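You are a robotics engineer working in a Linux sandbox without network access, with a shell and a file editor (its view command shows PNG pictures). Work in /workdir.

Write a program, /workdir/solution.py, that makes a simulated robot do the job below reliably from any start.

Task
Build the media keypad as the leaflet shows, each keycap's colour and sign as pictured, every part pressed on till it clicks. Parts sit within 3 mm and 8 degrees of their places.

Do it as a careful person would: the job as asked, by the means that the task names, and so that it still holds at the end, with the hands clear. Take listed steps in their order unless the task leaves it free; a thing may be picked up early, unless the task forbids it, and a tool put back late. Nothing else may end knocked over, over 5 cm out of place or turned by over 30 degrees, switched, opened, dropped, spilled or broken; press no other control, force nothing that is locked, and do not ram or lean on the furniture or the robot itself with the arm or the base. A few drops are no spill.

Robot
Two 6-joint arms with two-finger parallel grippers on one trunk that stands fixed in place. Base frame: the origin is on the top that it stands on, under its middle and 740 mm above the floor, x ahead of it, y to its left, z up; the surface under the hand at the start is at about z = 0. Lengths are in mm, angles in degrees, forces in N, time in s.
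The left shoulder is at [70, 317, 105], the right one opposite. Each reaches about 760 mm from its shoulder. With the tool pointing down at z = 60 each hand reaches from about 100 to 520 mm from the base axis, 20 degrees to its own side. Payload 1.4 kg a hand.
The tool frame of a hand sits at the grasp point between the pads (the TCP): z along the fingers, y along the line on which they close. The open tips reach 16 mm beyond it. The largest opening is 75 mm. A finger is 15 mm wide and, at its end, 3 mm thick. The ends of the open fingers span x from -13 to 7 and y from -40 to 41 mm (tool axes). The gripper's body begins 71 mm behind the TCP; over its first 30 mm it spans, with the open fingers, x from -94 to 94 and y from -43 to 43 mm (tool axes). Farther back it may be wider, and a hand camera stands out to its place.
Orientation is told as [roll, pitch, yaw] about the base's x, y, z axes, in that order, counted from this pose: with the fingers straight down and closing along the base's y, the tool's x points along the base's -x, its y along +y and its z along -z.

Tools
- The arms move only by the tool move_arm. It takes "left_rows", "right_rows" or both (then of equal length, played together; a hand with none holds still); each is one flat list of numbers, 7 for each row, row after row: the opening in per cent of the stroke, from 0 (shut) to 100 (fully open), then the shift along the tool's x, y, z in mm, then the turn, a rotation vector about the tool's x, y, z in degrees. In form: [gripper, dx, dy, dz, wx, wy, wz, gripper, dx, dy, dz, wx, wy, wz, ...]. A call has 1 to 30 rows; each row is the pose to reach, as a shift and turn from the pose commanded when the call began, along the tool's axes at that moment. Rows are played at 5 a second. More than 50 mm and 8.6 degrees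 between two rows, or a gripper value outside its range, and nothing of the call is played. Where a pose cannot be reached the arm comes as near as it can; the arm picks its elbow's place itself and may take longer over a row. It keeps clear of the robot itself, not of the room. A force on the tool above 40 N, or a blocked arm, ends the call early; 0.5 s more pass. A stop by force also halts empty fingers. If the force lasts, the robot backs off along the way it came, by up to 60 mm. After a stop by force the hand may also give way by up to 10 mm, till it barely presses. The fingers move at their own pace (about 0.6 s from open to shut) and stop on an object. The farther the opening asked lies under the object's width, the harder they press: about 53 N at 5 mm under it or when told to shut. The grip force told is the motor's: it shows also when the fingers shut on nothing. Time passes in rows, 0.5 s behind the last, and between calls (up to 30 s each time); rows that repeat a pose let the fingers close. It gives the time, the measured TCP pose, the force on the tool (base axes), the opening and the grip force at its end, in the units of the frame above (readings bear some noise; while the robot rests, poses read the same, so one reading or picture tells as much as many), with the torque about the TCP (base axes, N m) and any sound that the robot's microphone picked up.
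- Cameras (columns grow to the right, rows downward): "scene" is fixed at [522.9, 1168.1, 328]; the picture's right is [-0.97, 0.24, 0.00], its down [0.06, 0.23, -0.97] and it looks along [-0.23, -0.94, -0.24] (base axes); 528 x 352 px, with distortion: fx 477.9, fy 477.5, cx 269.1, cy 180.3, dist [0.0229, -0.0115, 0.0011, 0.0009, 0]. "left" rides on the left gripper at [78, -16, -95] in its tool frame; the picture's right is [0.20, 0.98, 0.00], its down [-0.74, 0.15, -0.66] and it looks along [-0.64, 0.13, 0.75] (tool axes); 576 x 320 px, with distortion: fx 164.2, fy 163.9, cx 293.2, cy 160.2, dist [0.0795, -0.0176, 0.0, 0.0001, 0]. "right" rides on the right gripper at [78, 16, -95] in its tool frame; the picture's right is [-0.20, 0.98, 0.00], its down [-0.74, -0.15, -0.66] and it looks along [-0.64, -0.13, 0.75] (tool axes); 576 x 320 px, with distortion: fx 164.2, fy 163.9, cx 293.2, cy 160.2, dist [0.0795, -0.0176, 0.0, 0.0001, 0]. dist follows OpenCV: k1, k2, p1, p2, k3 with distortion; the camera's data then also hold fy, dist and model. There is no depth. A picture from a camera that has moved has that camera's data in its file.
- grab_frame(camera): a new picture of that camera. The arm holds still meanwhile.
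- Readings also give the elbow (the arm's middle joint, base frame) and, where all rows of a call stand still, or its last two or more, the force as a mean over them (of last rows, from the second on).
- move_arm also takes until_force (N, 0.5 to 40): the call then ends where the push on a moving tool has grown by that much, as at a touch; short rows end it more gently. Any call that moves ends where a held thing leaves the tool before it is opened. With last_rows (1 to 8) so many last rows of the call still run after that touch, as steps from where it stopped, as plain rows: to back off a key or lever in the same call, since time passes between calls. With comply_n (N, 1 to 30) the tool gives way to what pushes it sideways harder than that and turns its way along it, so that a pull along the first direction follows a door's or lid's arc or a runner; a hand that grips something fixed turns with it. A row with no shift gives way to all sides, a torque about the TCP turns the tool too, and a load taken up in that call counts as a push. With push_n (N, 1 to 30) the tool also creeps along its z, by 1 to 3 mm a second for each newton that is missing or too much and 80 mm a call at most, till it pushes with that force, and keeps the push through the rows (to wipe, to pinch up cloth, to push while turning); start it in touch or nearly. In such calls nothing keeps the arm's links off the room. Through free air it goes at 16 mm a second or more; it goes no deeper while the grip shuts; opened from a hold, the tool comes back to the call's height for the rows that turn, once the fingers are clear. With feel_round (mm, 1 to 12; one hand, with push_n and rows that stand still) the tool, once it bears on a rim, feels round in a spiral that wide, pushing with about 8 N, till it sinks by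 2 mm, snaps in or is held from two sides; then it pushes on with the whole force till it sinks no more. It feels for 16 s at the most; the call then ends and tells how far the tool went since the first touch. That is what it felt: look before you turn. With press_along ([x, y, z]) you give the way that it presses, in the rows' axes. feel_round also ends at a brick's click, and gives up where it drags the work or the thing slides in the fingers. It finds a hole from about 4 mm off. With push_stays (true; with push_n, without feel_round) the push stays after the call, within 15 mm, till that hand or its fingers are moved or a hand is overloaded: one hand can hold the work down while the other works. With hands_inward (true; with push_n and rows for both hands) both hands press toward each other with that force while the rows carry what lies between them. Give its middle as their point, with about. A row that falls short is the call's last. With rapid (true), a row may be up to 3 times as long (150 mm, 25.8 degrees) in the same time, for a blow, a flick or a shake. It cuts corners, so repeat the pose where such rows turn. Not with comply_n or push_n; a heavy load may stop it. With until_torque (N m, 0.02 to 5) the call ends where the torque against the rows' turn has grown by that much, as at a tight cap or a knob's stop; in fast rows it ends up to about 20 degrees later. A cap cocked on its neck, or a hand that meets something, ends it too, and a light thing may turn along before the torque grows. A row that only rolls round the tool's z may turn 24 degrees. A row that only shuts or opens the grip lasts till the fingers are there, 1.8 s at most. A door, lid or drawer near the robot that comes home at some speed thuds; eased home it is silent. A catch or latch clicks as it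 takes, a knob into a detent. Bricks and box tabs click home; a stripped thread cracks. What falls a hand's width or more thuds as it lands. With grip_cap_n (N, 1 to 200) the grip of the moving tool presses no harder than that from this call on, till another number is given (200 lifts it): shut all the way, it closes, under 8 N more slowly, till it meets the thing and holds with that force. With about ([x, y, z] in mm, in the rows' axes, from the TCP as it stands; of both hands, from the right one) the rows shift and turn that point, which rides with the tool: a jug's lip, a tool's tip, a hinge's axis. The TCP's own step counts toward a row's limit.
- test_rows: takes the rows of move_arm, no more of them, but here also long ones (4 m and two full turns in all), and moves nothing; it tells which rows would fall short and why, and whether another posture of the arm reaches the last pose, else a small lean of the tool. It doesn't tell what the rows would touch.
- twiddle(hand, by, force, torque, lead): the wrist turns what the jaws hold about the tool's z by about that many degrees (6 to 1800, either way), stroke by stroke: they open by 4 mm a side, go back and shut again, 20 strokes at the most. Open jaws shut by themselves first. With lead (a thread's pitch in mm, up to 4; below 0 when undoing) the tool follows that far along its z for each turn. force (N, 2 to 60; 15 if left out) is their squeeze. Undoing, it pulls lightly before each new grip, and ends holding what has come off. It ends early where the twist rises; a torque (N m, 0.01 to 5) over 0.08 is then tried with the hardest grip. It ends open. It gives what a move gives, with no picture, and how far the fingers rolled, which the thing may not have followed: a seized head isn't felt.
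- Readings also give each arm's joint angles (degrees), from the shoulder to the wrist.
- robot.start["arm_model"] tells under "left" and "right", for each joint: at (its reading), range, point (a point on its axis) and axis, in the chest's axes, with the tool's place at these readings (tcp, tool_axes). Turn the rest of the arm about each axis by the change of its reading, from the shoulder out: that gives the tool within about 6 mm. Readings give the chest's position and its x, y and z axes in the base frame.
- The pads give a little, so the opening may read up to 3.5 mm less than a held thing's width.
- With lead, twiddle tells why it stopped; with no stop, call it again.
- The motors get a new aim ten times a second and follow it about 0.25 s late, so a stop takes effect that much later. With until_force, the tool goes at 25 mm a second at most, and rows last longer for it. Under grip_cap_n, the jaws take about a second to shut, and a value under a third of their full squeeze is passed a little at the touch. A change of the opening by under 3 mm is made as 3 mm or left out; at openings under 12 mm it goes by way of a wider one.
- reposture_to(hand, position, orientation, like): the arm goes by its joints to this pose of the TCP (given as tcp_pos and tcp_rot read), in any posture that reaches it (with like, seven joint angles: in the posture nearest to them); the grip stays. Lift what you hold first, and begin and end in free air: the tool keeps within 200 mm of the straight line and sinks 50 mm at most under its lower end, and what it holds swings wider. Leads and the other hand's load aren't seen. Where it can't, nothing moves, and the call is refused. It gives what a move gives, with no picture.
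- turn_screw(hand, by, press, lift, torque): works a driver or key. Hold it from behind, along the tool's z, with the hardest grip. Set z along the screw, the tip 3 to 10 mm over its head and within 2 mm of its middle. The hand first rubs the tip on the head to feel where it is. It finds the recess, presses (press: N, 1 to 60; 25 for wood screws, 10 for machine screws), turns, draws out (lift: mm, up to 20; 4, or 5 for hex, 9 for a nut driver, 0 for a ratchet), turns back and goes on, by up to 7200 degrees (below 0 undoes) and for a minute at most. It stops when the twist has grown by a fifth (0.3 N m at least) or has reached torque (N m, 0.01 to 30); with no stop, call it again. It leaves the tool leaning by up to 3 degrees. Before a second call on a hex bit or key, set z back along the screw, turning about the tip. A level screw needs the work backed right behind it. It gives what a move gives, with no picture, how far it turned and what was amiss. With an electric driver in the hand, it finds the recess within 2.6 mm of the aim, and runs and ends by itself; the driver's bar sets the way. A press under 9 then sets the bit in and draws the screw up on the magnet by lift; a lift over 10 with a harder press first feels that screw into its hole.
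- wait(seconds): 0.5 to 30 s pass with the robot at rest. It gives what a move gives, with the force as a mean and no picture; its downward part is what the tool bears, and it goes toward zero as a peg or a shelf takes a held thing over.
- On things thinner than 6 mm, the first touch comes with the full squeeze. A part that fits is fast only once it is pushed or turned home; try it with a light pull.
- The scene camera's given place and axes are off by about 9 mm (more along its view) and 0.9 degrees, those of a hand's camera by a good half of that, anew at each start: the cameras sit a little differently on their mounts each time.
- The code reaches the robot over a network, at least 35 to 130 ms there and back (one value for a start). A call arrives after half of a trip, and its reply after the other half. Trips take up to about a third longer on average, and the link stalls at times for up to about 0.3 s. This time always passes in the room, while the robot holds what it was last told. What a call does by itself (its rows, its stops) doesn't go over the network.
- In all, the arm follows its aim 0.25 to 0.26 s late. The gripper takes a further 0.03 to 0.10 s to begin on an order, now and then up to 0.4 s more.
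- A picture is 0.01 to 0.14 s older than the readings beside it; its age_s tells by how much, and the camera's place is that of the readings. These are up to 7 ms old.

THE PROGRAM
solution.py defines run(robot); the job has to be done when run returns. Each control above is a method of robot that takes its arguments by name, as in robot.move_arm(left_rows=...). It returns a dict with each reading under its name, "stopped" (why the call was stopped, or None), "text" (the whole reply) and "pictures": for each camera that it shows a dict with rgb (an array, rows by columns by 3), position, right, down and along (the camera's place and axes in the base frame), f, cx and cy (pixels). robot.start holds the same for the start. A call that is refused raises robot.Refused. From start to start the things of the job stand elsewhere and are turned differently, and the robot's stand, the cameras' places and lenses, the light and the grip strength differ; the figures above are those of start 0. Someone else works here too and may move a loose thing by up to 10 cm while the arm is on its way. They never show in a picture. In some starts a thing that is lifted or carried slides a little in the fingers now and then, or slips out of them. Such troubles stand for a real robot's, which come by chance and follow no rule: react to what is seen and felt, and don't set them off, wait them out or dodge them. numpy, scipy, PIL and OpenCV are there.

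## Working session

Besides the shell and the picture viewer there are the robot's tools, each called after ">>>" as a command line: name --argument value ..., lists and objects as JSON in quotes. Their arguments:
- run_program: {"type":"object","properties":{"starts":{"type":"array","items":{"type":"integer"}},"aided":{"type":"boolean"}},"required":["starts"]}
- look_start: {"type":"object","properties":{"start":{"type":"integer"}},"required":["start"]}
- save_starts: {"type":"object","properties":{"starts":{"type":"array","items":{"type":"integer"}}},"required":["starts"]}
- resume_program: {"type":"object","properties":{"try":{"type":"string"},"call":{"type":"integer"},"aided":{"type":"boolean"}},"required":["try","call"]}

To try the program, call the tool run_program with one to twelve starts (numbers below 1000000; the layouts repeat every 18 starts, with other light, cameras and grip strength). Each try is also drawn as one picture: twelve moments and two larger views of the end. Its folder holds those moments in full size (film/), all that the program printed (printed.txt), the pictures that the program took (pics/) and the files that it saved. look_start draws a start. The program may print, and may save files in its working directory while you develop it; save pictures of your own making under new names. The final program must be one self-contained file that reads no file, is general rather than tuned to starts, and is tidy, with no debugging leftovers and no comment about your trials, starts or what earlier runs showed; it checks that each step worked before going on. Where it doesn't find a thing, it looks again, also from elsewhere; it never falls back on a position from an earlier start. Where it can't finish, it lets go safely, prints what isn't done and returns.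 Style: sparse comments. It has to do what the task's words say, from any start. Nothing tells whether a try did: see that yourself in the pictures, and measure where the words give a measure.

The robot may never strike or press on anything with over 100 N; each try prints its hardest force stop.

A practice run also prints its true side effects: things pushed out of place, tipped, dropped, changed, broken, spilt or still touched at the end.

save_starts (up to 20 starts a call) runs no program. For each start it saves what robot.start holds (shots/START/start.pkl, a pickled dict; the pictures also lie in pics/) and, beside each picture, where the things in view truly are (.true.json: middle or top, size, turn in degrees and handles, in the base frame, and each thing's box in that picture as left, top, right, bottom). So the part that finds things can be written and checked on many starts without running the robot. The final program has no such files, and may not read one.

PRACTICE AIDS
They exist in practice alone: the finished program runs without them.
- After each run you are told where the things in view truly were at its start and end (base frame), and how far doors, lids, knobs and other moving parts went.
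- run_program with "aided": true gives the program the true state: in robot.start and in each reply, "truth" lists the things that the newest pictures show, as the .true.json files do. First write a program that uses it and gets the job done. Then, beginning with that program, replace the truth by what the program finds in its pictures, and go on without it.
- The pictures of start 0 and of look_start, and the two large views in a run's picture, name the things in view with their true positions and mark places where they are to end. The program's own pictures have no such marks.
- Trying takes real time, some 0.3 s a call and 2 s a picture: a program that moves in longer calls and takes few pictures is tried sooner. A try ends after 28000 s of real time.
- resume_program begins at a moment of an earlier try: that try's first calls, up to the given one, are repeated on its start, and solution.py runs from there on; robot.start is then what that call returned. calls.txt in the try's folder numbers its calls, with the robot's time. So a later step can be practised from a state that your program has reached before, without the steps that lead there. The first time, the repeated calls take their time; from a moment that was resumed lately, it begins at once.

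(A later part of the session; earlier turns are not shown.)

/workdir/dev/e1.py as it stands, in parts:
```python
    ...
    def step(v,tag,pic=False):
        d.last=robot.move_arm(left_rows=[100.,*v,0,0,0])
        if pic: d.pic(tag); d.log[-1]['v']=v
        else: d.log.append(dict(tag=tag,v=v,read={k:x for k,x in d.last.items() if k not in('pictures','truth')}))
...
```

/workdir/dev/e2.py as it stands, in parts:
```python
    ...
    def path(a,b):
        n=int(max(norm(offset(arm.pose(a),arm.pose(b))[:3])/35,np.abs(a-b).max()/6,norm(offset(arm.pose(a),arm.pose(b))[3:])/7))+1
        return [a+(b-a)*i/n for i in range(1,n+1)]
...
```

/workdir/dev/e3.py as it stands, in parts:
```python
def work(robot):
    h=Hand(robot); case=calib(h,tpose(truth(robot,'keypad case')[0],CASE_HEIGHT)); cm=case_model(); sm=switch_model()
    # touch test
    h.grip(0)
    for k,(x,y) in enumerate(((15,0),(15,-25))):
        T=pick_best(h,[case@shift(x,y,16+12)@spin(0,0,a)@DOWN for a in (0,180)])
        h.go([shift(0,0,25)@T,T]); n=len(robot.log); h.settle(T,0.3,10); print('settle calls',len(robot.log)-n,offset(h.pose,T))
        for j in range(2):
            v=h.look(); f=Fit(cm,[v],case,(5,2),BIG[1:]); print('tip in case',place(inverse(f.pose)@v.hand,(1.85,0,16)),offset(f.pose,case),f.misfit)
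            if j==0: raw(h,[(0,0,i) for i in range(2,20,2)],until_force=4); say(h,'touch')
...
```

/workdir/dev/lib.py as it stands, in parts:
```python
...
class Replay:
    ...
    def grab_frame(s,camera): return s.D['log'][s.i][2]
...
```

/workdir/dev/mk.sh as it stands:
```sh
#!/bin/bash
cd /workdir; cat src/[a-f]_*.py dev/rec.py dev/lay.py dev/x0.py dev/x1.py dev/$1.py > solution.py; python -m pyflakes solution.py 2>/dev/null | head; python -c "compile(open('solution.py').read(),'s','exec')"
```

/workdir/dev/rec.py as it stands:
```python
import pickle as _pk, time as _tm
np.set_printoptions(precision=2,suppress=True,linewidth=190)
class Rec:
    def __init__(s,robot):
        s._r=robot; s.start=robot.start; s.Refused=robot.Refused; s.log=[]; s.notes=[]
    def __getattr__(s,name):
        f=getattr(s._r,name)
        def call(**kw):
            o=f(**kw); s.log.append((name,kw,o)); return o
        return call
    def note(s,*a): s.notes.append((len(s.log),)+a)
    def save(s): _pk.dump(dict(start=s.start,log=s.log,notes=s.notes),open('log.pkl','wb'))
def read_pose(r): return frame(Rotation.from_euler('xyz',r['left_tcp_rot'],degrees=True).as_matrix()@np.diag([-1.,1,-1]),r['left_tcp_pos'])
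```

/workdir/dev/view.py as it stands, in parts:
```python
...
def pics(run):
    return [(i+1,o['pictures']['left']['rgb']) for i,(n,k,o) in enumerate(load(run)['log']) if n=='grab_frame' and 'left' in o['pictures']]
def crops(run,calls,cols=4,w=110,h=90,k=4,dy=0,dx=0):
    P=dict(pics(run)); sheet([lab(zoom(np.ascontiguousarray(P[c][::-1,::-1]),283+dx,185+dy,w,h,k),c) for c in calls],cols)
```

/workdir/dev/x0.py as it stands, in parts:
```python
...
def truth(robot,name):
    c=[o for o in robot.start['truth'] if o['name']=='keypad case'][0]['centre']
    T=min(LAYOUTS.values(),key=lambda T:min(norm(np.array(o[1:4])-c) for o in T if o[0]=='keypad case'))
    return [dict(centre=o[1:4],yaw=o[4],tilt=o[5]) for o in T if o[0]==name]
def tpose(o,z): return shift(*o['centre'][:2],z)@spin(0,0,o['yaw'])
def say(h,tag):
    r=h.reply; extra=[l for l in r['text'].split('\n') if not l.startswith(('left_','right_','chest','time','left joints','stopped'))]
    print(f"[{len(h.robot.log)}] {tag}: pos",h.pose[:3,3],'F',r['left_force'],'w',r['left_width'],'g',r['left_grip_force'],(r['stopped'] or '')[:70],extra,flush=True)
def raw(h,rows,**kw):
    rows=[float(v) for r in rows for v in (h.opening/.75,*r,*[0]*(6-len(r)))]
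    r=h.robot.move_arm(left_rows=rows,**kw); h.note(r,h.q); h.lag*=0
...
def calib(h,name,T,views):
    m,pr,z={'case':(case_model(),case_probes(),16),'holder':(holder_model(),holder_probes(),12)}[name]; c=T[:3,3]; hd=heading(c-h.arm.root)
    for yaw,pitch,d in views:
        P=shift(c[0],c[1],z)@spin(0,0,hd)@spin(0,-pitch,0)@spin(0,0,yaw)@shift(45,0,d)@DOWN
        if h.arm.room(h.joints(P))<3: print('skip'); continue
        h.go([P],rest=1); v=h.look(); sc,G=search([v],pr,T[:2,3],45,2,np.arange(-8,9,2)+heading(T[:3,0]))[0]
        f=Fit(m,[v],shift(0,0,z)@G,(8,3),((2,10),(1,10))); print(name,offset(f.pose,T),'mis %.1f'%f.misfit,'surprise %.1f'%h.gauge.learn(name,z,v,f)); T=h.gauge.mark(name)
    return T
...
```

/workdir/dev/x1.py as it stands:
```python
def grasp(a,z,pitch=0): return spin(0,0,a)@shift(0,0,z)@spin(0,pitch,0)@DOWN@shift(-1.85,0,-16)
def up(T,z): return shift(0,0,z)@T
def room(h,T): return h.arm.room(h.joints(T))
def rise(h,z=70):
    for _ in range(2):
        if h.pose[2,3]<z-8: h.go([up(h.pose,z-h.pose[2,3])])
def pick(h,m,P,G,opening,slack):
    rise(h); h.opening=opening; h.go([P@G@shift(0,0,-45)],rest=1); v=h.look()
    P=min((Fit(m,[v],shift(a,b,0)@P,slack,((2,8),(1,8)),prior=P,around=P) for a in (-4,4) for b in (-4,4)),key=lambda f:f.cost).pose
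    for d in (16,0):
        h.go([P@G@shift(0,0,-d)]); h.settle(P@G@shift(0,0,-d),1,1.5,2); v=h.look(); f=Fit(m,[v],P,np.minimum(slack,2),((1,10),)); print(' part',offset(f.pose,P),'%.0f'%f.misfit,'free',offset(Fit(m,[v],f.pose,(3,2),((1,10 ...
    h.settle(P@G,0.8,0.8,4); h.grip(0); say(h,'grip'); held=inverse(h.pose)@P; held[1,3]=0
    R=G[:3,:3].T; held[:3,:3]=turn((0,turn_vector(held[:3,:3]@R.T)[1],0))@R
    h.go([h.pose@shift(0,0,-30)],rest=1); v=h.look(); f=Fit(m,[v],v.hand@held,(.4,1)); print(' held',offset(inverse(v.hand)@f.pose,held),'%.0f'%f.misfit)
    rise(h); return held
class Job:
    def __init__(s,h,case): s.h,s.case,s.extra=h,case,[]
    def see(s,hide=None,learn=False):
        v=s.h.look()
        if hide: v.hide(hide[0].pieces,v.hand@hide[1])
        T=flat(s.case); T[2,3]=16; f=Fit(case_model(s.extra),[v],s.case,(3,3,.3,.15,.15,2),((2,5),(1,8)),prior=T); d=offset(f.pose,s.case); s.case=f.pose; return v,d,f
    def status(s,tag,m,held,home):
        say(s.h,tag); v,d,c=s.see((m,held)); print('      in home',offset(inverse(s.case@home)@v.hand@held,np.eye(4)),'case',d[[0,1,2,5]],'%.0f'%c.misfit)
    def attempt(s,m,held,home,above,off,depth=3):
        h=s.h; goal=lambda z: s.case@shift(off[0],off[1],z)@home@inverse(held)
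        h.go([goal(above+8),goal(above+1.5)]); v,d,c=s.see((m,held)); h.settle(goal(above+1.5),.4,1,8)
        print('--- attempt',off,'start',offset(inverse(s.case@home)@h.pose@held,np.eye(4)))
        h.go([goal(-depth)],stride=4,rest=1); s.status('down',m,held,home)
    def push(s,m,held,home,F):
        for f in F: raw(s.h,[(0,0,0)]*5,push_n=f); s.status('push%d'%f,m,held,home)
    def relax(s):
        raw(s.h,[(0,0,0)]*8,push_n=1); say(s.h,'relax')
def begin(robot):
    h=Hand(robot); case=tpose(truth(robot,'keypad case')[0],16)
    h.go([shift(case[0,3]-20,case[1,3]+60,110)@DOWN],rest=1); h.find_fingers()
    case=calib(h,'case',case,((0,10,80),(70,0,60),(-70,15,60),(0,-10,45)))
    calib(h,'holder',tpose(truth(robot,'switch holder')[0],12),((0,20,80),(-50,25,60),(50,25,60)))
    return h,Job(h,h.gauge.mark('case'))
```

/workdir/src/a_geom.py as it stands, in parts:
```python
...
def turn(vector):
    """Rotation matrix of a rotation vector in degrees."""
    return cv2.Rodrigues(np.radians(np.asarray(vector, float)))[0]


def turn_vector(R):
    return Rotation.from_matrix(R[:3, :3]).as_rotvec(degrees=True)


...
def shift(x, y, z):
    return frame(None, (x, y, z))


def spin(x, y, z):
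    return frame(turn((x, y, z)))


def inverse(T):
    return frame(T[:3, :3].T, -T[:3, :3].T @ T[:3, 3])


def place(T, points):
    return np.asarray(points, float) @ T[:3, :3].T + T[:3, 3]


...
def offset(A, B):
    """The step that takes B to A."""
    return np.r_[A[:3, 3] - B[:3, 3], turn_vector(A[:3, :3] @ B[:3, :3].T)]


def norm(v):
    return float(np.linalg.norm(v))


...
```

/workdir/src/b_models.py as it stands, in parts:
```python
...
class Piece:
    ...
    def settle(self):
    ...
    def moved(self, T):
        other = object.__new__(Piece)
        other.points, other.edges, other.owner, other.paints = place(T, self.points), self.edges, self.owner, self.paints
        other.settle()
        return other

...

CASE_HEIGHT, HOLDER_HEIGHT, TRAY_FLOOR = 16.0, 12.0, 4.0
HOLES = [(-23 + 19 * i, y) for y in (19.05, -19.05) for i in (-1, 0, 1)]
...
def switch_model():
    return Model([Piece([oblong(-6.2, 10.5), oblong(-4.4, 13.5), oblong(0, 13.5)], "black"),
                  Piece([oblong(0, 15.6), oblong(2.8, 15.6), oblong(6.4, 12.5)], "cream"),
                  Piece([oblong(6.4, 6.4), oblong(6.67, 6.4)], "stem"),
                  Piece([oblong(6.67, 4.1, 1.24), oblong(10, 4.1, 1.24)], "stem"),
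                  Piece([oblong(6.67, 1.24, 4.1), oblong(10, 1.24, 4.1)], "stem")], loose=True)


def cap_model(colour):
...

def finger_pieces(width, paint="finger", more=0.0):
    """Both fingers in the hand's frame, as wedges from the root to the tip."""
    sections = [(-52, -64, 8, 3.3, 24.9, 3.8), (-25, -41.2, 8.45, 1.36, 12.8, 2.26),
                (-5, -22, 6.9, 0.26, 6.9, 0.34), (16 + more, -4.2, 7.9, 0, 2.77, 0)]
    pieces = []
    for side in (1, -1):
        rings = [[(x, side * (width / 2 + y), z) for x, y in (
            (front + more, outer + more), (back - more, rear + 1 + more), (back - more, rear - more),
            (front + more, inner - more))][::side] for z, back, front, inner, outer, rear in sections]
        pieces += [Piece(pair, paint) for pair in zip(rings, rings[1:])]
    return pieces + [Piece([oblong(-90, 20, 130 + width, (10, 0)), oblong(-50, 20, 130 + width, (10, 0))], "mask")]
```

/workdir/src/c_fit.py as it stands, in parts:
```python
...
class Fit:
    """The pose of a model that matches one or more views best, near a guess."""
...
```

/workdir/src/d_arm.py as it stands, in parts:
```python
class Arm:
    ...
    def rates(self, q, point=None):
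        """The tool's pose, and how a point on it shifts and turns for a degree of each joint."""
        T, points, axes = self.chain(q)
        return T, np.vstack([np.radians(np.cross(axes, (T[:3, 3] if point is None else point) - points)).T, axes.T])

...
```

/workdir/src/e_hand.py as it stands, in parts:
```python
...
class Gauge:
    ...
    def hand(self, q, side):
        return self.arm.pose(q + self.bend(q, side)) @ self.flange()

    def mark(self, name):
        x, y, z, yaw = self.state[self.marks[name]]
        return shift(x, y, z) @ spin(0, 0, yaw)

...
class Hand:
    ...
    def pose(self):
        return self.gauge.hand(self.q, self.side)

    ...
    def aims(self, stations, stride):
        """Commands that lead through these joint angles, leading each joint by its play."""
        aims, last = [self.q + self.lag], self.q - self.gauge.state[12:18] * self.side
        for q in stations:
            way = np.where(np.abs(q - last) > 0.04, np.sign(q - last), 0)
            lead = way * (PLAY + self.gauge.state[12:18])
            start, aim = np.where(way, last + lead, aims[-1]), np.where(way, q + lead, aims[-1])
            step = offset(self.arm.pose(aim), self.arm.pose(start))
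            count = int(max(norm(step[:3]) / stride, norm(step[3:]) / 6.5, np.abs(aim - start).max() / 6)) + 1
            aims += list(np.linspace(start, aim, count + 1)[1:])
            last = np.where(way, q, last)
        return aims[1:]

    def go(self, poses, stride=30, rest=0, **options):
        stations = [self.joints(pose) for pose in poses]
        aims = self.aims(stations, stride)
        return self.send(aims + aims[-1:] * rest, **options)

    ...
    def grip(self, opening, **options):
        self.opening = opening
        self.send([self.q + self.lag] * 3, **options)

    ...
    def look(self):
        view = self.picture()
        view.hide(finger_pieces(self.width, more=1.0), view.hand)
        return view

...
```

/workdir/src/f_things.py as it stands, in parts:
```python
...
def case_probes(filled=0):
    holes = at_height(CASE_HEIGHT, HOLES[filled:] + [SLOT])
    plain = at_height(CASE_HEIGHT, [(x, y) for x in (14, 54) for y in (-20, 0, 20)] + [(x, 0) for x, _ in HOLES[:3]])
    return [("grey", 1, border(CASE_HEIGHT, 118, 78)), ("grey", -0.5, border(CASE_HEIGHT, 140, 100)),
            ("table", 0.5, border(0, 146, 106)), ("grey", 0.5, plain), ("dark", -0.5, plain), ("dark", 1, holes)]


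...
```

View /workdir/dev/v.png

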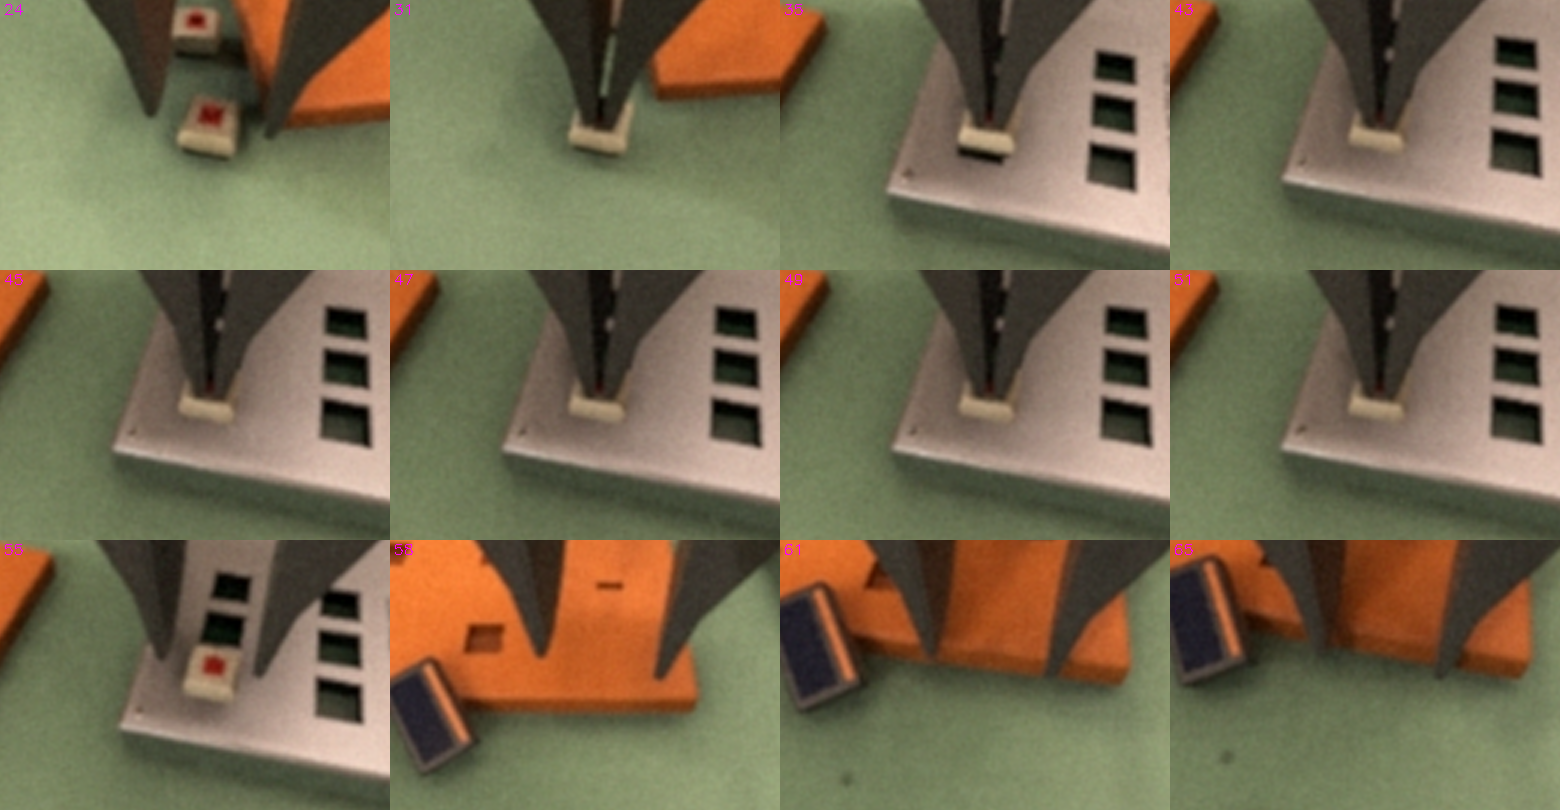

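View /workdir/runs/011_start12/film.png

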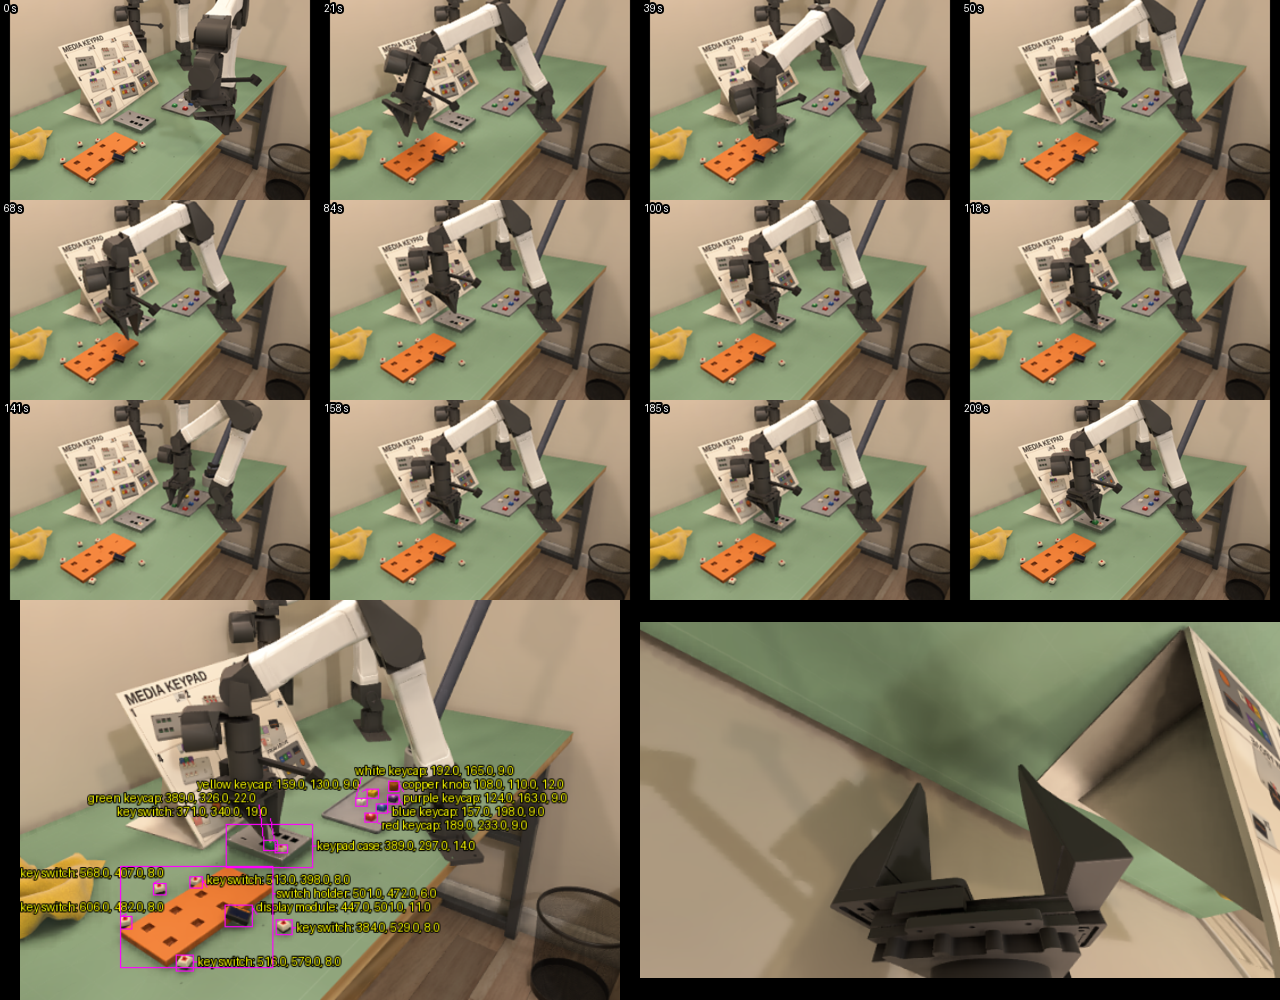

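```bash
cd /workdir
cat > src/g_room.py <<'E'
def finger_points():
    """One finger's surface, with y counted outward from its pad."""
    points = []
    for z in (16, 13, 10, 7, 4, 0, -5, -12, -20, -30, -42, -52):
        back, front, inner, outer, rear = (np.interp(z, FINGER[:, 0], column) for column in FINGER.T[1:])
        for share in np.linspace(0, 1, 5 if z > 5 else 7):
            x = front + (back - front) * share
            points += [(x, inner, z), (x, outer + (rear + 1 - outer) * share, z)]
    return np.array(points)


def box_points(low, high, counts):
    return np.array(list(itertools.product(*(np.linspace(*ends) for ends in zip(low, high, counts)))))


TIPS = finger_points()
BODY = np.vstack([box_points((-94, -43, -150), (-20, 43, -71), (3, 3, 3)),
                  box_points((-20, -60, -101), (30, 60, -66), (2, 4, 2)),
                  box_points((64, -30, -110), (94, -2, -80), (2, 2, 2))])


def fingers_at(*widths):
    return np.vstack([TIPS * (1, side, 1) + (0, side * width / 2, 0) for width in widths for side in (1, -1)])


class Block:
    """A box that the hand keeps clear of."""

    def __init__(self, pose, low, high, margin=0.0):
        low, high = np.array(low, float), np.array(high, float)
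        self.pose = pose @ shift(*(low + high) / 2)
        self.inward, self.half, self.margin = inverse(self.pose), (high - low) / 2, margin

    def gap(self, points):
        beyond = np.abs(place(self.inward, points)) - self.half
        return float((np.linalg.norm(np.maximum(beyond, 0), axis=1) + np.minimum(beyond.max(1), 0)).min()) - self.margin


def gap(blocks, points):
    """The least distance from the points to any block."""
    middle = points.mean(0)
    radius = np.linalg.norm(points - middle, axis=1).max()
    return min([b.gap(points) for b in blocks if norm(b.pose[:3, 3] - middle) < norm(b.half) + radius + 30] + [30.0])
E
python - <<'E'
import re
s=open('/workdir/src/b_models.py').read()
s=s.replace('''def finger_pieces(width, paint="finger", more=0.0):
    """Both fingers in the hand's frame, as wedges from the root to the tip."""
    sections = [(-52, -64, 8, 3.3, 24.9, 3.8), (-25, -41.2, 8.45, 1.36, 12.8, 2.26),
                (-5, -22, 6.9, 0.26, 6.9, 0.34), (16 + more, -4.2, 7.9, 0, 2.77, 0)]
''','''FINGER = np.array([(-52, -64, 8, 3.3, 24.9, 3.8), (-25, -41.2, 8.45, 1.36, 12.8, 2.26),
                   (-5, -22, 6.9, 0.26, 6.9, 0.34), (16, -4.2, 7.9, 0, 2.77, 0)])


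def finger_pieces(width, paint="finger", more=0.0):
    """Both fingers in the hand's frame, as wedges from the root to the tip."""
    sections = FINGER.copy()
    sections[-1, 0] += more
''')
open('/workdir/src/b_models.py','w').write(s)
E
sed -i 's/\[a-f\]_/[a-g]_/' dev/mk.sh
cat > dev/e6.py <<'E'
def bestgrasp(h,P,z,opening,blocks,pitches=(0,)):
    o=[(min(gap(blocks,place(P@grasp(a,z,p),fingers_at(opening,15))),5)+min(room(h,P@grasp(a,z,p)),8),a,p) for a in (0,90,180,270) for p in pitches]
    print('grasps',[(round(x[0],1),)+x[1:] for x in o]); return max(o)[1:]
def press(h,job,T,F,z=12):
    h.grip(0); rise(h,60); goal=lambda z: job.case@T@shift(0,0,z)@G0
    G0=max([grasp(a,0) for a in (0,90,180,270)],key=lambda G:-norm(offset(job.case@T@G,h.pose)[3:]))
    h.go([goal(z+10),goal(z+2)]); h.settle(goal(z+2),.8,1.5,4)
    for f in F:
        raw(h,[(0,0,0)]*8,push_n=f); say(h,'press%d'%f); print('   tip',place(inverse(job.case@T)@h.pose,(1.85,0,16))); h.look()
    job.relax(); rise(h,55); h.grip(26)
def tell(h,*names):
    o=h.robot.grab_frame(camera='left')
    for t in o['truth']:
        if any(n in t['name'] for n in names) and norm(np.array(t['centre'][:2])-h.pose[:2,3])<70: print('   TRUTH',t)
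def work(robot):
    h,job=begin(robot); sm=switch_model(); SL=np.array([6,6,.2,.3,.3,8])
    blocks=[Block(h.gauge.mark('holder'),(-102,-50,-12),(102,50,0))]
    S=sorted(truth(robot,'key switch'),key=lambda o:norm(np.array(o['centre'])-h.arm.root))
    for k in (0,1):
        P=tpose(S[k],6.2); a,p=bestgrasp(h,P,0,24,blocks); P=P@spin(0,0,a); G=grasp(0,0)
        held=pick(h,sm,P,G,24,SL)
        if h.width<12: h.grip(24); continue
        home=max([shift(*HOLES[k],0)@spin(0,0,a) for a in (0,180)],key=lambda T:room(h,job.case@T@inverse(held)))
        h.go([up(job.case@home@inverse(held),35)])
        if k==1:
            for off in ((2.8,0),(0,2.8),(-2,0)): job.attempt(sm,held,home,6.2,off,0)
        job.attempt(sm,held,home,6.2,(0,0)); tell(h,'switch')
        for f in (6,12,18,24,30): job.push(sm,held,home,(f,)); tell(h,'switch')
        job.relax(); h.grip(24); say(h,'open'); rise(h,55)
        v,d,c=job.see(); tell(h,'switch')
        press(h,job,home,(5,15,30),10); tell(h,'switch')
        job.extra+=[p.moved(home) for p in sm.pieces[1:]]
    m=cap_model('blue'); P=tpose(truth(robot,'blue keycap')[0],4); home=shift(*HOLES[0],6.5)
    G=max([grasp(a,1.5) for a in (0,180)],key=lambda G:min(room(h,P@G),room(h,job.case@home@G)))
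    held=pick(h,m,P,G,32,SL); h.go([up(job.case@home@inverse(held),35)])
    for off in ((3,0),(0,2),(-2,0),(1.2,0),(0,0)): job.attempt(m,held,home,4,off,6); tell(h,'keycap')
    for f in (6,12,18,24,30): job.push(m,held,home,(f,)); tell(h,'keycap')
    job.relax(); h.grip(26); say(h,'open'); rise(h,55); tell(h,'keycap')
    press(h,job,home,(5,15,30),12); tell(h,'keycap')
E
dev/mk.sh e6
```

```text
(no output)
```

>>> run_program --starts '[10]' --aided true

```text
start 10: the program ran to its end; ended at 16 s after 10 calls; force stops 0; side effects: none; picture: runs/012_start10/film.png
truly, at the start (base frame, mm): keypad case middle [310.0, 305.0, 14.0], turned 58.0 degrees; key switch middle [523.0, 409.0, 9.0], turned 115.0 degrees; key switch middle [576.0, 416.0, 8.0], turned -81.0 degrees; key switch middle [496.0, 434.0, 14.0], turned -135.0 degrees; key switch middle [530.0, 536.0, 14.0], turned -135.0 degrees; key switch middle [383.0, 450.0, 8.0], turned -150.0 degrees; key switch middle [430.0, 362.0, 8.0], turned -105.0 degrees; blue keycap middle [177.0, 176.0, 9.0], turned -130.0 degrees; green keycap middle [245.0, 181.0, 9.0], turned -130.0 degrees; purple keycap middle [146.0, 139.0, 9.0], turned -130.0 degrees; yellow keycap middle [182.0, 108.0, 9.0], turned -130.0 degrees; red keycap middle [208.0, 213.0, 9.0], turned -130.0 degrees; white keycap middle [214.0, 145.0, 9.0], turned -130.0 degrees; display module middle [579.0, 544.0, 9.0], turned 72.0 degrees; copper knob middle [132.0, 86.0, 12.0], turned -130.0 degrees; keypad leaflet middle [462.0, 0.0, 133.0], turned -137.0 degrees
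truly, at the end (base frame, mm): keypad case middle [310.0, 305.0, 14.0], turned 58.0 degrees; key switch middle [523.0, 409.0, 9.0], turned 115.0 degrees; key switch middle [576.0, 416.0, 8.0], turned -81.0 degrees; key switch middle [496.0, 434.0, 14.0], turned -135.0 degrees; key switch middle [530.0, 536.0, 14.0], turned -135.0 degrees; key switch middle [383.0, 450.0, 8.0], turned -150.0 degrees; key switch middle [430.0, 362.0, 8.0], turned -105.0 degrees; blue keycap middle [177.0, 176.0, 9.0], turned -130.0 degrees; green keycap middle [245.0, 181.0, 9.0], turned -130.0 degrees; purple keycap middle [146.0, 139.0, 9.0], turned -130.0 degrees; yellow keycap middle [182.0, 108.0, 9.0], turned -130.0 degrees; red keycap middle [208.0, 213.0, 9.0], turned -130.0 degrees; white keycap middle [214.0, 145.0, 9.0], turned -130.0 degrees; display module middle [579.0, 544.0, 9.0], turned 72.0 degrees; copper knob middle [132.0, 86.0, 12.0], turned -130.0 degrees; switch holder middle [495.0, 467.0, 6.0], turned -135.0 degrees
case [-5.03 -3.06  1.02 -0.6   3.88  2.62] mis 8.7 surprise 1.9
case [ 0.88  3.47 -0.87  0.24  0.36  0.07] mis 10.2 surprise 1.1
case [-1.03  1.92 -0.49 -0.69  0.16 -0.26] mis 7.5 surprise 2.4
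case [-2.14 -0.32  1.53  0.52  0.63 -0.13] mis 12.1 surprise 3.0
Traceback (most recent call last):
  File "solution.py", line 858, in run
    try: work(robot)
         ~~~~^^^^^^^
  File "solution.py", line 915, in work
    h,job=begin(robot); sm=switch_model(); SL=np.array([6,6,.2,.3,.3,8])
          ~~~~~^^^^^^^
  File "solution.py", line 898, in begin
    calib(h,'holder',tpose(truth(robot,'switch holder')[0],12),((0,20,80),(-50,25,60),(50,25,60)))
                           ~~~~~~~~~~~~~~~~~~~~~~~~~~~~^^^
IndexError: list index out of range
```

```bash
cd /workdir && python - <<'E'
s=open('dev/x1.py').read()
s=s.replace("calib(h,'holder',tpose(truth(robot,'switch holder')[0],12),","calib(h,'holder',tpose((truth(robot,'switch holder')+[dict(centre=(495,467),yaw=-135)])[0],12),")
open('dev/x1.py','w').write(s)
E
dev/mk.sh e6
```

```text
(no output)
```

>>> run_program --starts '[10]' --aided true

```text
start 10: the program ran to its end; ended at 100 s after 105 calls; force stops 0; side effects: none; picture: runs/013_start10/film.png
truly, at the start (base frame, mm): keypad case middle [310.0, 305.0, 14.0], turned 58.0 degrees; key switch middle [523.0, 409.0, 9.0], turned 115.0 degrees; key switch middle [576.0, 416.0, 8.0], turned -81.0 degrees; key switch middle [496.0, 434.0, 14.0], turned -135.0 degrees; key switch middle [530.0, 536.0, 14.0], turned -135.0 degrees; key switch middle [383.0, 450.0, 8.0], turned -150.0 degrees; key switch middle [430.0, 362.0, 8.0], turned -105.0 degrees; blue keycap middle [177.0, 176.0, 9.0], turned -130.0 degrees; green keycap middle [245.0, 181.0, 9.0], turned -130.0 degrees; purple keycap middle [146.0, 139.0, 9.0], turned -130.0 degrees; yellow keycap middle [182.0, 108.0, 9.0], turned -130.0 degrees; red keycap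 middle [208.0, 213.0, 9.0], turned -130.0 degrees; white keycap middle [214.0, 145.0, 9.0], turned -130.0 degrees; display module middle [579.0, 544.0, 9.0], turned 72.0 degrees; copper knob middle [132.0, 86.0, 12.0], turned -130.0 degrees; keypad leaflet middle [462.0, 0.0, 133.0], turned -137.0 degrees
truly, at the end (base frame, mm): keypad case middle [310.0, 305.0, 14.0], turned 58.0 degrees; key switch middle [523.0, 409.0, 9.0], turned 115.0 degrees; key switch middle [576.0, 416.0, 8.0], turned -81.0 degrees; key switch middle [496.0, 434.0, 14.0], turned -135.0 degrees; key switch middle [530.0, 536.0, 14.0], turned -135.0 degrees; key switch middle [272.0, 280.0, 22.0], turned 148.0 degrees; key switch middle [435.0, 358.0, 8.0], turned -102.0 degrees; blue keycap middle [177.0, 176.0, 9.0], turned -130.0 degrees; green keycap middle [245.0, 181.0, 9.0], turned -130.0 degrees; purple keycap middle [146.0, 139.0, 9.0], turned -130.0 degrees; yellow keycap middle [182.0, 108.0, 9.0], turned -130.0 degrees; red keycap middle [208.0, 213.0, 9.0], turned -130.0 degrees; white keycap middle [214.0, 145.0, 9.0], turned -130.0 degrees; display module middle [579.0, 544.0, 9.0], turned 72.0 degrees; copper knob middle [132.0, 86.0, 12.0], turned -130.0 degrees; switch holder middle [495.0, 467.0, 6.0], turned -135.0 degrees
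.34  3.96 -0.93  0.22  0.37] case [-2.35 -0.32 -2.49 -0.06] 7
   TRUTH {'name': 'key switch', 'centre': [271.0, 279.0, 25.0], 'size': [16.0, 16.0, 17.0], 'yaw': 148.0, 'tilt': 7, 'foot_top_z': [15.0, 34.0]}
[63] relax: pos [285.4  281.69  33.98] F [-0.8, 0.5, 0.8] w 14.6 g 54.3  []
[64] open: pos [285.79 281.61  33.07] F [0.7, 1.1, 2.7] w 24.5 g 0.2  []
   TRUTH {'name': 'key switch', 'centre': [272.0, 281.0, 22.0], 'size': [16.0, 16.0, 17.0], 'yaw': 148.0, 'tilt': 19, 'foot_top_z': [11.0, 32.0]}
[74] press5: pos [286.94 282.2   45.74] F [-1.3, 2.2, 7.4] w 0.0 g 41.9  []
   tip [ 1.01 -0.52 14.05]
[76] press15: pos [286.99 282.42  45.3 ] F [0.7, 3.1, 15.1] w 0.0 g 41.3  []
   tip [ 1.24 -0.42 13.61]
[78] press30: pos [284.51 282.21  41.68] F [0.6, 5.1, 29.5] w 0.0 g 41.5  []
   tip [-0.29  1.65 10.01]
[80] relax: pos [286.62 282.11  45.89] F [-1.5, 2.7, 4.2] w 0.0 g 41.4  []
   TRUTH {'name': 'key switch', 'centre': [272.0, 280.0, 22.0], 'size': [16.0, 16.0, 17.0], 'yaw': 148.0, 'tilt': 19, 'foot_top_z': [11.0, 32.0]}
grasps [(13, 0, 0), (13, 90, 0), (13, 180, 0), (-32.3, 270, 0)]
 part [ 0.76 -0.33 -0.05  0.02  0.02  4.39] 27 free [ 0.62  2.23 -3.97 -0.08  0.3   4.06]
 part [ 2.88 -3.41 -0.06  0.02  0.03  1.23] 33 free [ 5.63  0.27 -2.41 -4.78  5.99 -5.46]
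[99] grip: pos [445.41 363.77  26.66] F [-3.8, 4.0, 32.0] w 0.0 g 37.2  []
 held [ 2.25 -0.28  1.17 -1.22  0.16 -1.14] 39
Traceback (most recent call last):
  File "solution.py", line 858, in run
    try: work(robot)
         ~~~~^^^^^^^
  File "solution.py", line 934, in work
    held=pick(h,m,P,G,32,SL); h.go([up(job.case@home@inverse(held),35)])
  File "solution.py", line 869, in pick
    rise(h); h.opening=opening; h.go([P@G@shift(0,0,-45)],rest=1); v=h.look()
                                ~~~~^^^^^^^^^^^^^^^^^^^^^^^^^^^^^
  File "solution.py", line 673, in go
    return self.send(aims + aims[-1:] * rest, **options)
           ~~~~~~~~~^^^^^^^^^^^^^^^^^^^^^^^^^^^^^^^^^^^^
  File "solution.py", line 652, in send
    self.note(self.robot.move_arm(left_rows=rows, **options), aims[first:first + 30][-1])
              ~~~~~~~~~~~~~~~~~~~^^^^^^^^^^^^^^^^^^^^^^^^^^^
  File "solution.py", line 817, in call
    o=f(**kw); s.log.append((name,kw,o)); return o
Refused: row 1 steps farther than a row can; nothing moved
```

```bash
cd /workdir && head -c 5500 runs/013_start10/printed.txt; python - <<'E'
import sys; sys.path.insert(0,'dev')
import view as V
P=dict(V.pics('013_start10')); print(list(P))
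V.crops('013_start10',[c for c in P if c in (18,20,21,22,23,24,25,26,27,28,29,30,31,32,33,34,35,36,37,38,39,40,41,42,43,44,45,52,61,66,75,79) or c>82][:20],cols=4,w=130,h=90,k=3)
E
```

```text
case [-5.05 -3.24  1.02 -0.54  3.77  2.61] mis 8.4 surprise 1.8
case [ 0.98  3.58 -0.86  0.11  0.6   0.1 ] mis 10.0 surprise 1.5
case [-0.69  2.16 -0.58 -0.68  0.26 -0.27] mis 7.5 surprise 2.5
case [-2.12 -0.08  1.57  0.62  0.67 -0.13] mis 12.1 surprise 3.1
holder [18.28  4.83  1.01  0.59 -0.94 -0.52] mis 9.4 surprise 3.4
holder [-2.14 -0.32  0.62  0.13 -0.04  0.25] mis 8.8 surprise 2.5
holder [ 0.13  0.13 -1.    0.06 -0.86 -0.08] mis 9.2 surprise 3.9
grasps [(-48.2, 0, 0), (13, 90, 0), (13, 180, 0), (13, 270, 0)]
 part [ 0.07  0.51  0.02 -0.14 -0.06  2.6 ] 12 free [-0.15  0.03 -0.43 -2.26 -0.59  0.79]
 part [ 0.13  0.09  0.12 -0.37 -0.19 -1.55] 22 free [ 0.32 -0.37 -0.13 -5.04 -3.99 -0.86]
[31] grip: pos [395.05 454.48  20.37] F [1.2, -0.4, -0.7] w 14.6 g 54.0  []
 held [ 1.3   0.1   0.15 -0.87  3.28  0.69] 19
--- attempt (0, 0) start [-0.28 -0.2   7.52 -0.33 -0.54 -1.08]
[45] down: pos [285.49 280.76  35.69] F [-0.7, 1.8, 11.1] w 14.6 g 54.2  []
      in home [-0.54  0.61  6.1  -0.6  -0.06 -0.46] case [ 0.12 -0.85 -0.08 -0.2 ] 7
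   TRUTH {'name': 'key switch', 'centre': [270.0, 278.0, 25.0], 'size': [16.0, 16.0, 17.0], 'yaw': 147.0, 'tilt': 1, 'foot_top_z': [17.0, 34.0]}
[48] push6: pos [285.33 281.28  35.89] F [-0.4, 0.2, 7.9] w 14.6 g 53.8  []
      in home [-0.58  0.62  6.2  -0.54 -0.03 -0.43] case [-0.3   0.58  0.12  0.12] 8
   TRUTH {'name': 'key switch', 'centre': [270.0, 278.0, 25.0], 'size': [16.0, 16.0, 17.0], 'yaw': 147.0, 'tilt': 1, 'foot_top_z': [17.0, 34.0]}
[51] push12: pos [285.32 281.69  35.79] F [1.0, 1.9, 12.7] w 14.6 g 53.9  []
      in home [-0.58  0.63  6.2  -0.57  0.06 -0.39] case [-0.02 -0.04 -0.08  0.01] 7
   TRUTH {'name': 'key switch', 'centre': [270.0, 278.0, 25.0], 'size': [16.0, 16.0, 17.0], 'yaw': 147.0, 'tilt': 1, 'foot_top_z': [17.0, 34.0]}
[54] push18: pos [285.26 280.92  35.56] F [0.6, 3.2, 18.4] w 14.6 g 54.0  []
      in home [-0.48  0.62  6.02 -0.72  0.24 -0.06] case [-0.12 -0.8  -0.25 -0.21] 7
   TRUTH {'name': 'key switch', 'centre': [270.0, 278.0, 25.0], 'size': [16.0, 16.0, 17.0], 'yaw': 148.0, 'tilt': 1, 'foot_top_z': [17.0, 34.0]}
[57] push24: pos [285.16 280.84  34.88] F [0.6, 3.5, 23.3] w 14.6 g 53.8  []
      in home [-0.26  0.57  5.62 -0.92  0.4   0.2 ] case [-0.02 -0.27 -0.21 -0.09] 7
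   TRUTH {'name': 'key switch', 'centre': [270.0, 278.0, 25.0], 'size': [16.0, 16.0, 17.0], 'yaw': 148.0, 'tilt': 1, 'foot_top_z': [17.0, 34.0]}
[60] push30: pos [283.53 281.39  31.08] F [-0.4, 4.3, 27.6] w 14.6 g 53.3  []
      in home [ 0.66  0.34  3.96 -0.93  0.22  0.37] case [-2.35 -0.32 -2.49 -0.06] 7
   TRUTH {'name': 'key switch', 'centre': [271.0, 279.0, 25.0], 'size': [16.0, 16.0, 17.0], 'yaw': 148.0, 'tilt': 7, 'foot_top_z': [15.0, 34.0]}
[63] relax: pos [285.4  281.69  33.98] F [-0.8, 0.5, 0.8] w 14.6 g 54.3  []
[64] open: pos [285.79 281.61  33.07] F [0.7, 1.1, 2.7] w 24.5 g 0.2  []
   TRUTH {'name': 'key switch', 'centre': [272.0, 281.0, 22.0], 'size': [16.0, 16.0, 17.0], 'yaw': 148.0, 'tilt': 19, 'foot_top_z': [11.0, 32.0]}
[74] press5: pos [286.94 282.2   45.74] F [-1.3, 2.2, 7.4] w 0.0 g 41.9  []
   tip [ 1.01 -0.52 14.05]
[76] press15: pos [286.99 282.42  45.3 ] F [0.7, 3.1, 15.1] w 0.0 g 41.3  []
   tip [ 1.24 -0.42 13.61]
[78] press30: pos [284.51 282.21  41.68] F [0.6, 5.1, 29.5] w 0.0 g 41.5  []
   tip [-0.29  1.65 10.01]
[80] relax: pos [286.62 282.11  45.89] F [-1.5, 2.7, 4.2] w 0.0 g 41.4  []
   TRUTH {'name': 'key switch', 'centre': [272.0, 280.0, 22.0], 'size': [16.0, 16.0, 17.0], 'yaw': 148.0, 'tilt': 19, 'foot_top_z': [11.0, 32.0]}
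grasps [(13, 0, 0), (13, 90, 0), (13, 180, 0), (-32.3, 270, 0)]
 part [ 0.76 -0.33 -0.05  0.02  0.02  4.39] 27 free [ 0.62  2.23 -3.97 -0.08  0.3   4.06]
 part [ 2.88 -3.41 -0.06  0.02  0.03  1.23] 33 free [ 5.63  0.27 -2.41 -4.78  5.99 -5.46]
[99] grip: pos [445.41 363.77  26.66] F [-3.8, 4.0, 32.0] w 0.0 g 37.2  []
 held [ 2.25 -0.28  1.17 -1.22  0.16 -1.14] 39
Traceback (most recent call last):
  File "solution.py", line 858, in run
    try: work(robot)
         ~~~~^^^^^^^
  File "solution.py", line 934, in work
    held=pick(h,m,P,G,32,SL); h.go([up(job.case@home@inverse(held),35)])
  File "solution.py", line 869, in pick
    rise(h); h.opening=opening; h.go([P@G@shift(0,0,-45)],rest=1); v=h.look()
                                ~~~~^^^^^^^^^^^^^^^^^^^^^^^^^^^^^
  File "solution.py", line 673, in go
    return self.send(aims + aims[-1:] * rest, **options)
           ~~~~~~~~~^^^^^^^^^^^^^^^^^^^^^^^^^^^^^^^^^^^^
  File "solution.py", line 652, in send
    self.note(self.robot.move_arm(left_rows=rows, **options), aims[first:first + 30][-1])
              ~~~~~~~~~~~~~~~~~~~^^^^^^^^^^^^^^^^^^^^^^^^^^^
  File "solution.py", line 817, in call
    o=f(**kw); s.log.append((name,kw,o)); return o
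Refused: row 1 steps farther than a row can; nothing moved

[2, 4, 6, 8, 10, 12, 14, 16, 18, 22, 26, 33, 37, 46, 47, 49, 50, 52, 53, 55, 56, 58, 59, 61, 62, 66, 67, 75, 77, 79, 83, 86, 90, 94, 101]
```

View /workdir/dev/v.png

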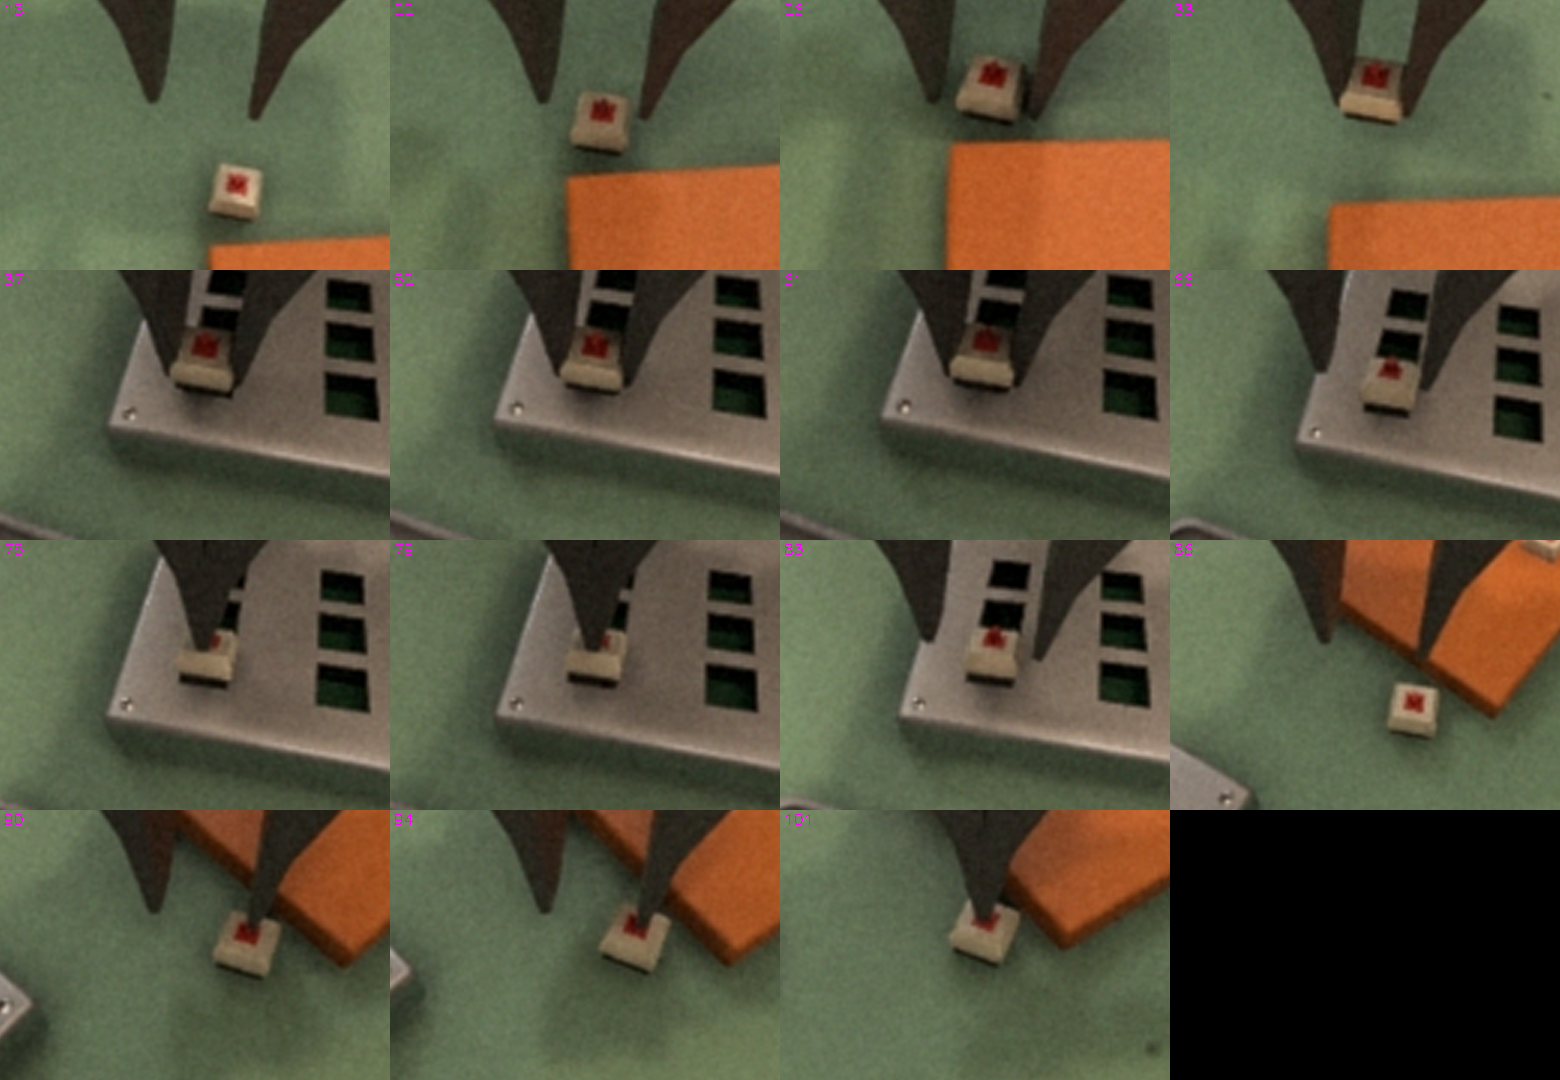

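```bash
cd /workdir
python - <<'E'
s=open('src/b_models.py').read()
s=s.replace("CASE_HEIGHT, HOLDER_HEIGHT, TRAY_FLOOR = 16.0,","CASE_HEIGHT, HOLDER_HEIGHT, TRAY_FLOOR = 16.8,")
open('src/b_models.py','w').write(s)
s=open('src/e_hand.py').read()
s=s.replace('''            step = offset(self.arm.pose(aim), self.arm.pose(start))
            count = int(max(norm(step[:3]) / stride, norm(step[3:]) / 6.5, np.abs(aim - start).max() / 6)) + 1
''','''            steps = [self.arm.rates(between)[1] @ (aim - start) for between in np.linspace(start, aim, 3)]
            count = int(max(max(norm(step[:3]) / stride, norm(step[3:]) / 6.5) for step in steps)) + 1
''')
open('src/e_hand.py','w').write(s)
s=open('dev/x0.py').read()
s=s.replace("case_probes(),16)","case_probes(),CASE_HEIGHT)")
open('dev/x0.py','w').write(s)
s=open('dev/x1.py').read()
s=s.replace("T[2,3]=16;","T[2,3]=CASE_HEIGHT;").replace("[0],16)","[0],CASE_HEIGHT)")
a=s.index("    h.settle(P@G,0.8,0.8,4)"); b=s.index("class Job")
s=s[:a]+'''    h.settle(P@G,0.8,0.8,4); h.grip(0); say(h,'grip'); v=h.look(); held=inverse(h.pose)@P; held[1,3]=0
    R=G[:3,:3].T; held[:3,:3]=turn((0,turn_vector(held[:3,:3]@R.T)[1],0))@R
    f=Fit(m,[v],v.hand@held,np.array([3,3,.1,.3,.3,3]),((1,12),)); print(' gripped',offset(inverse(v.hand)@f.pose,held),'%.0f'%f.misfit)
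    held[0,3]=(inverse(v.hand)@f.pose)[0,3]
    h.go([h.pose@shift(0,0,-30)],rest=1); v=h.look(); f=Fit(m,[v],v.hand@held,np.array([3,3,.1,.3,.3,3]),((1,12),)); print(' held',offset(inverse(v.hand)@f.pose,held),'%.0f'%f.misfit,held[:3,3])
    rise(h); return held
'''+s[b:]
s=s.replace("    return h,Job(h,h.gauge.mark('case'))","    h.map=h.gauge.mark('case')@inverse(tpose(truth(robot,'keypad case')[0],CASE_HEIGHT)); h.map[2,3]=0\n    return h,Job(h,h.gauge.mark('case'))")
s=s.replace("for a in (-4,4) for b in (-4,4))","for a in (-7,0,7) for b in (-7,0,7))")
open('dev/x1.py','w').write(s)
s=open('dev/e6.py').read()
s=s.replace("P=tpose(","P=h.map@tpose(")
s=s.replace("def tell(h,*names):\n    o=h.robot.grab_frame(camera='left')\n","def tell(h,*names):\n    o=h.robot.log[-1][2] if h.robot.log[-1][0]=='grab_frame' else h.robot.grab_frame(camera='left')\n")
s=s.replace("print('   TRUTH',t)","print('   TRUTH',t['name'],t['centre'],t['yaw'],t['tilt'],t['foot_top_z'])").replace("<70","<30")
s=s.replace("job.attempt(sm,held,home,6.2,(0,0)); tell(h,'switch')","job.attempt(sm,held,home,6.2,(0,0)); tell(h,'switch')\n        if place(inverse(job.case@home)@h.pose@held,(0,0,0))[2]>4: raw(h,[(0,0,0)]*3,push_n=10,feel_round=4); job.status('feel',sm,held,home)")
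open('dev/e6.py','w').write(s)
E
dev/mk.sh e6
```

```text
(no output)
```

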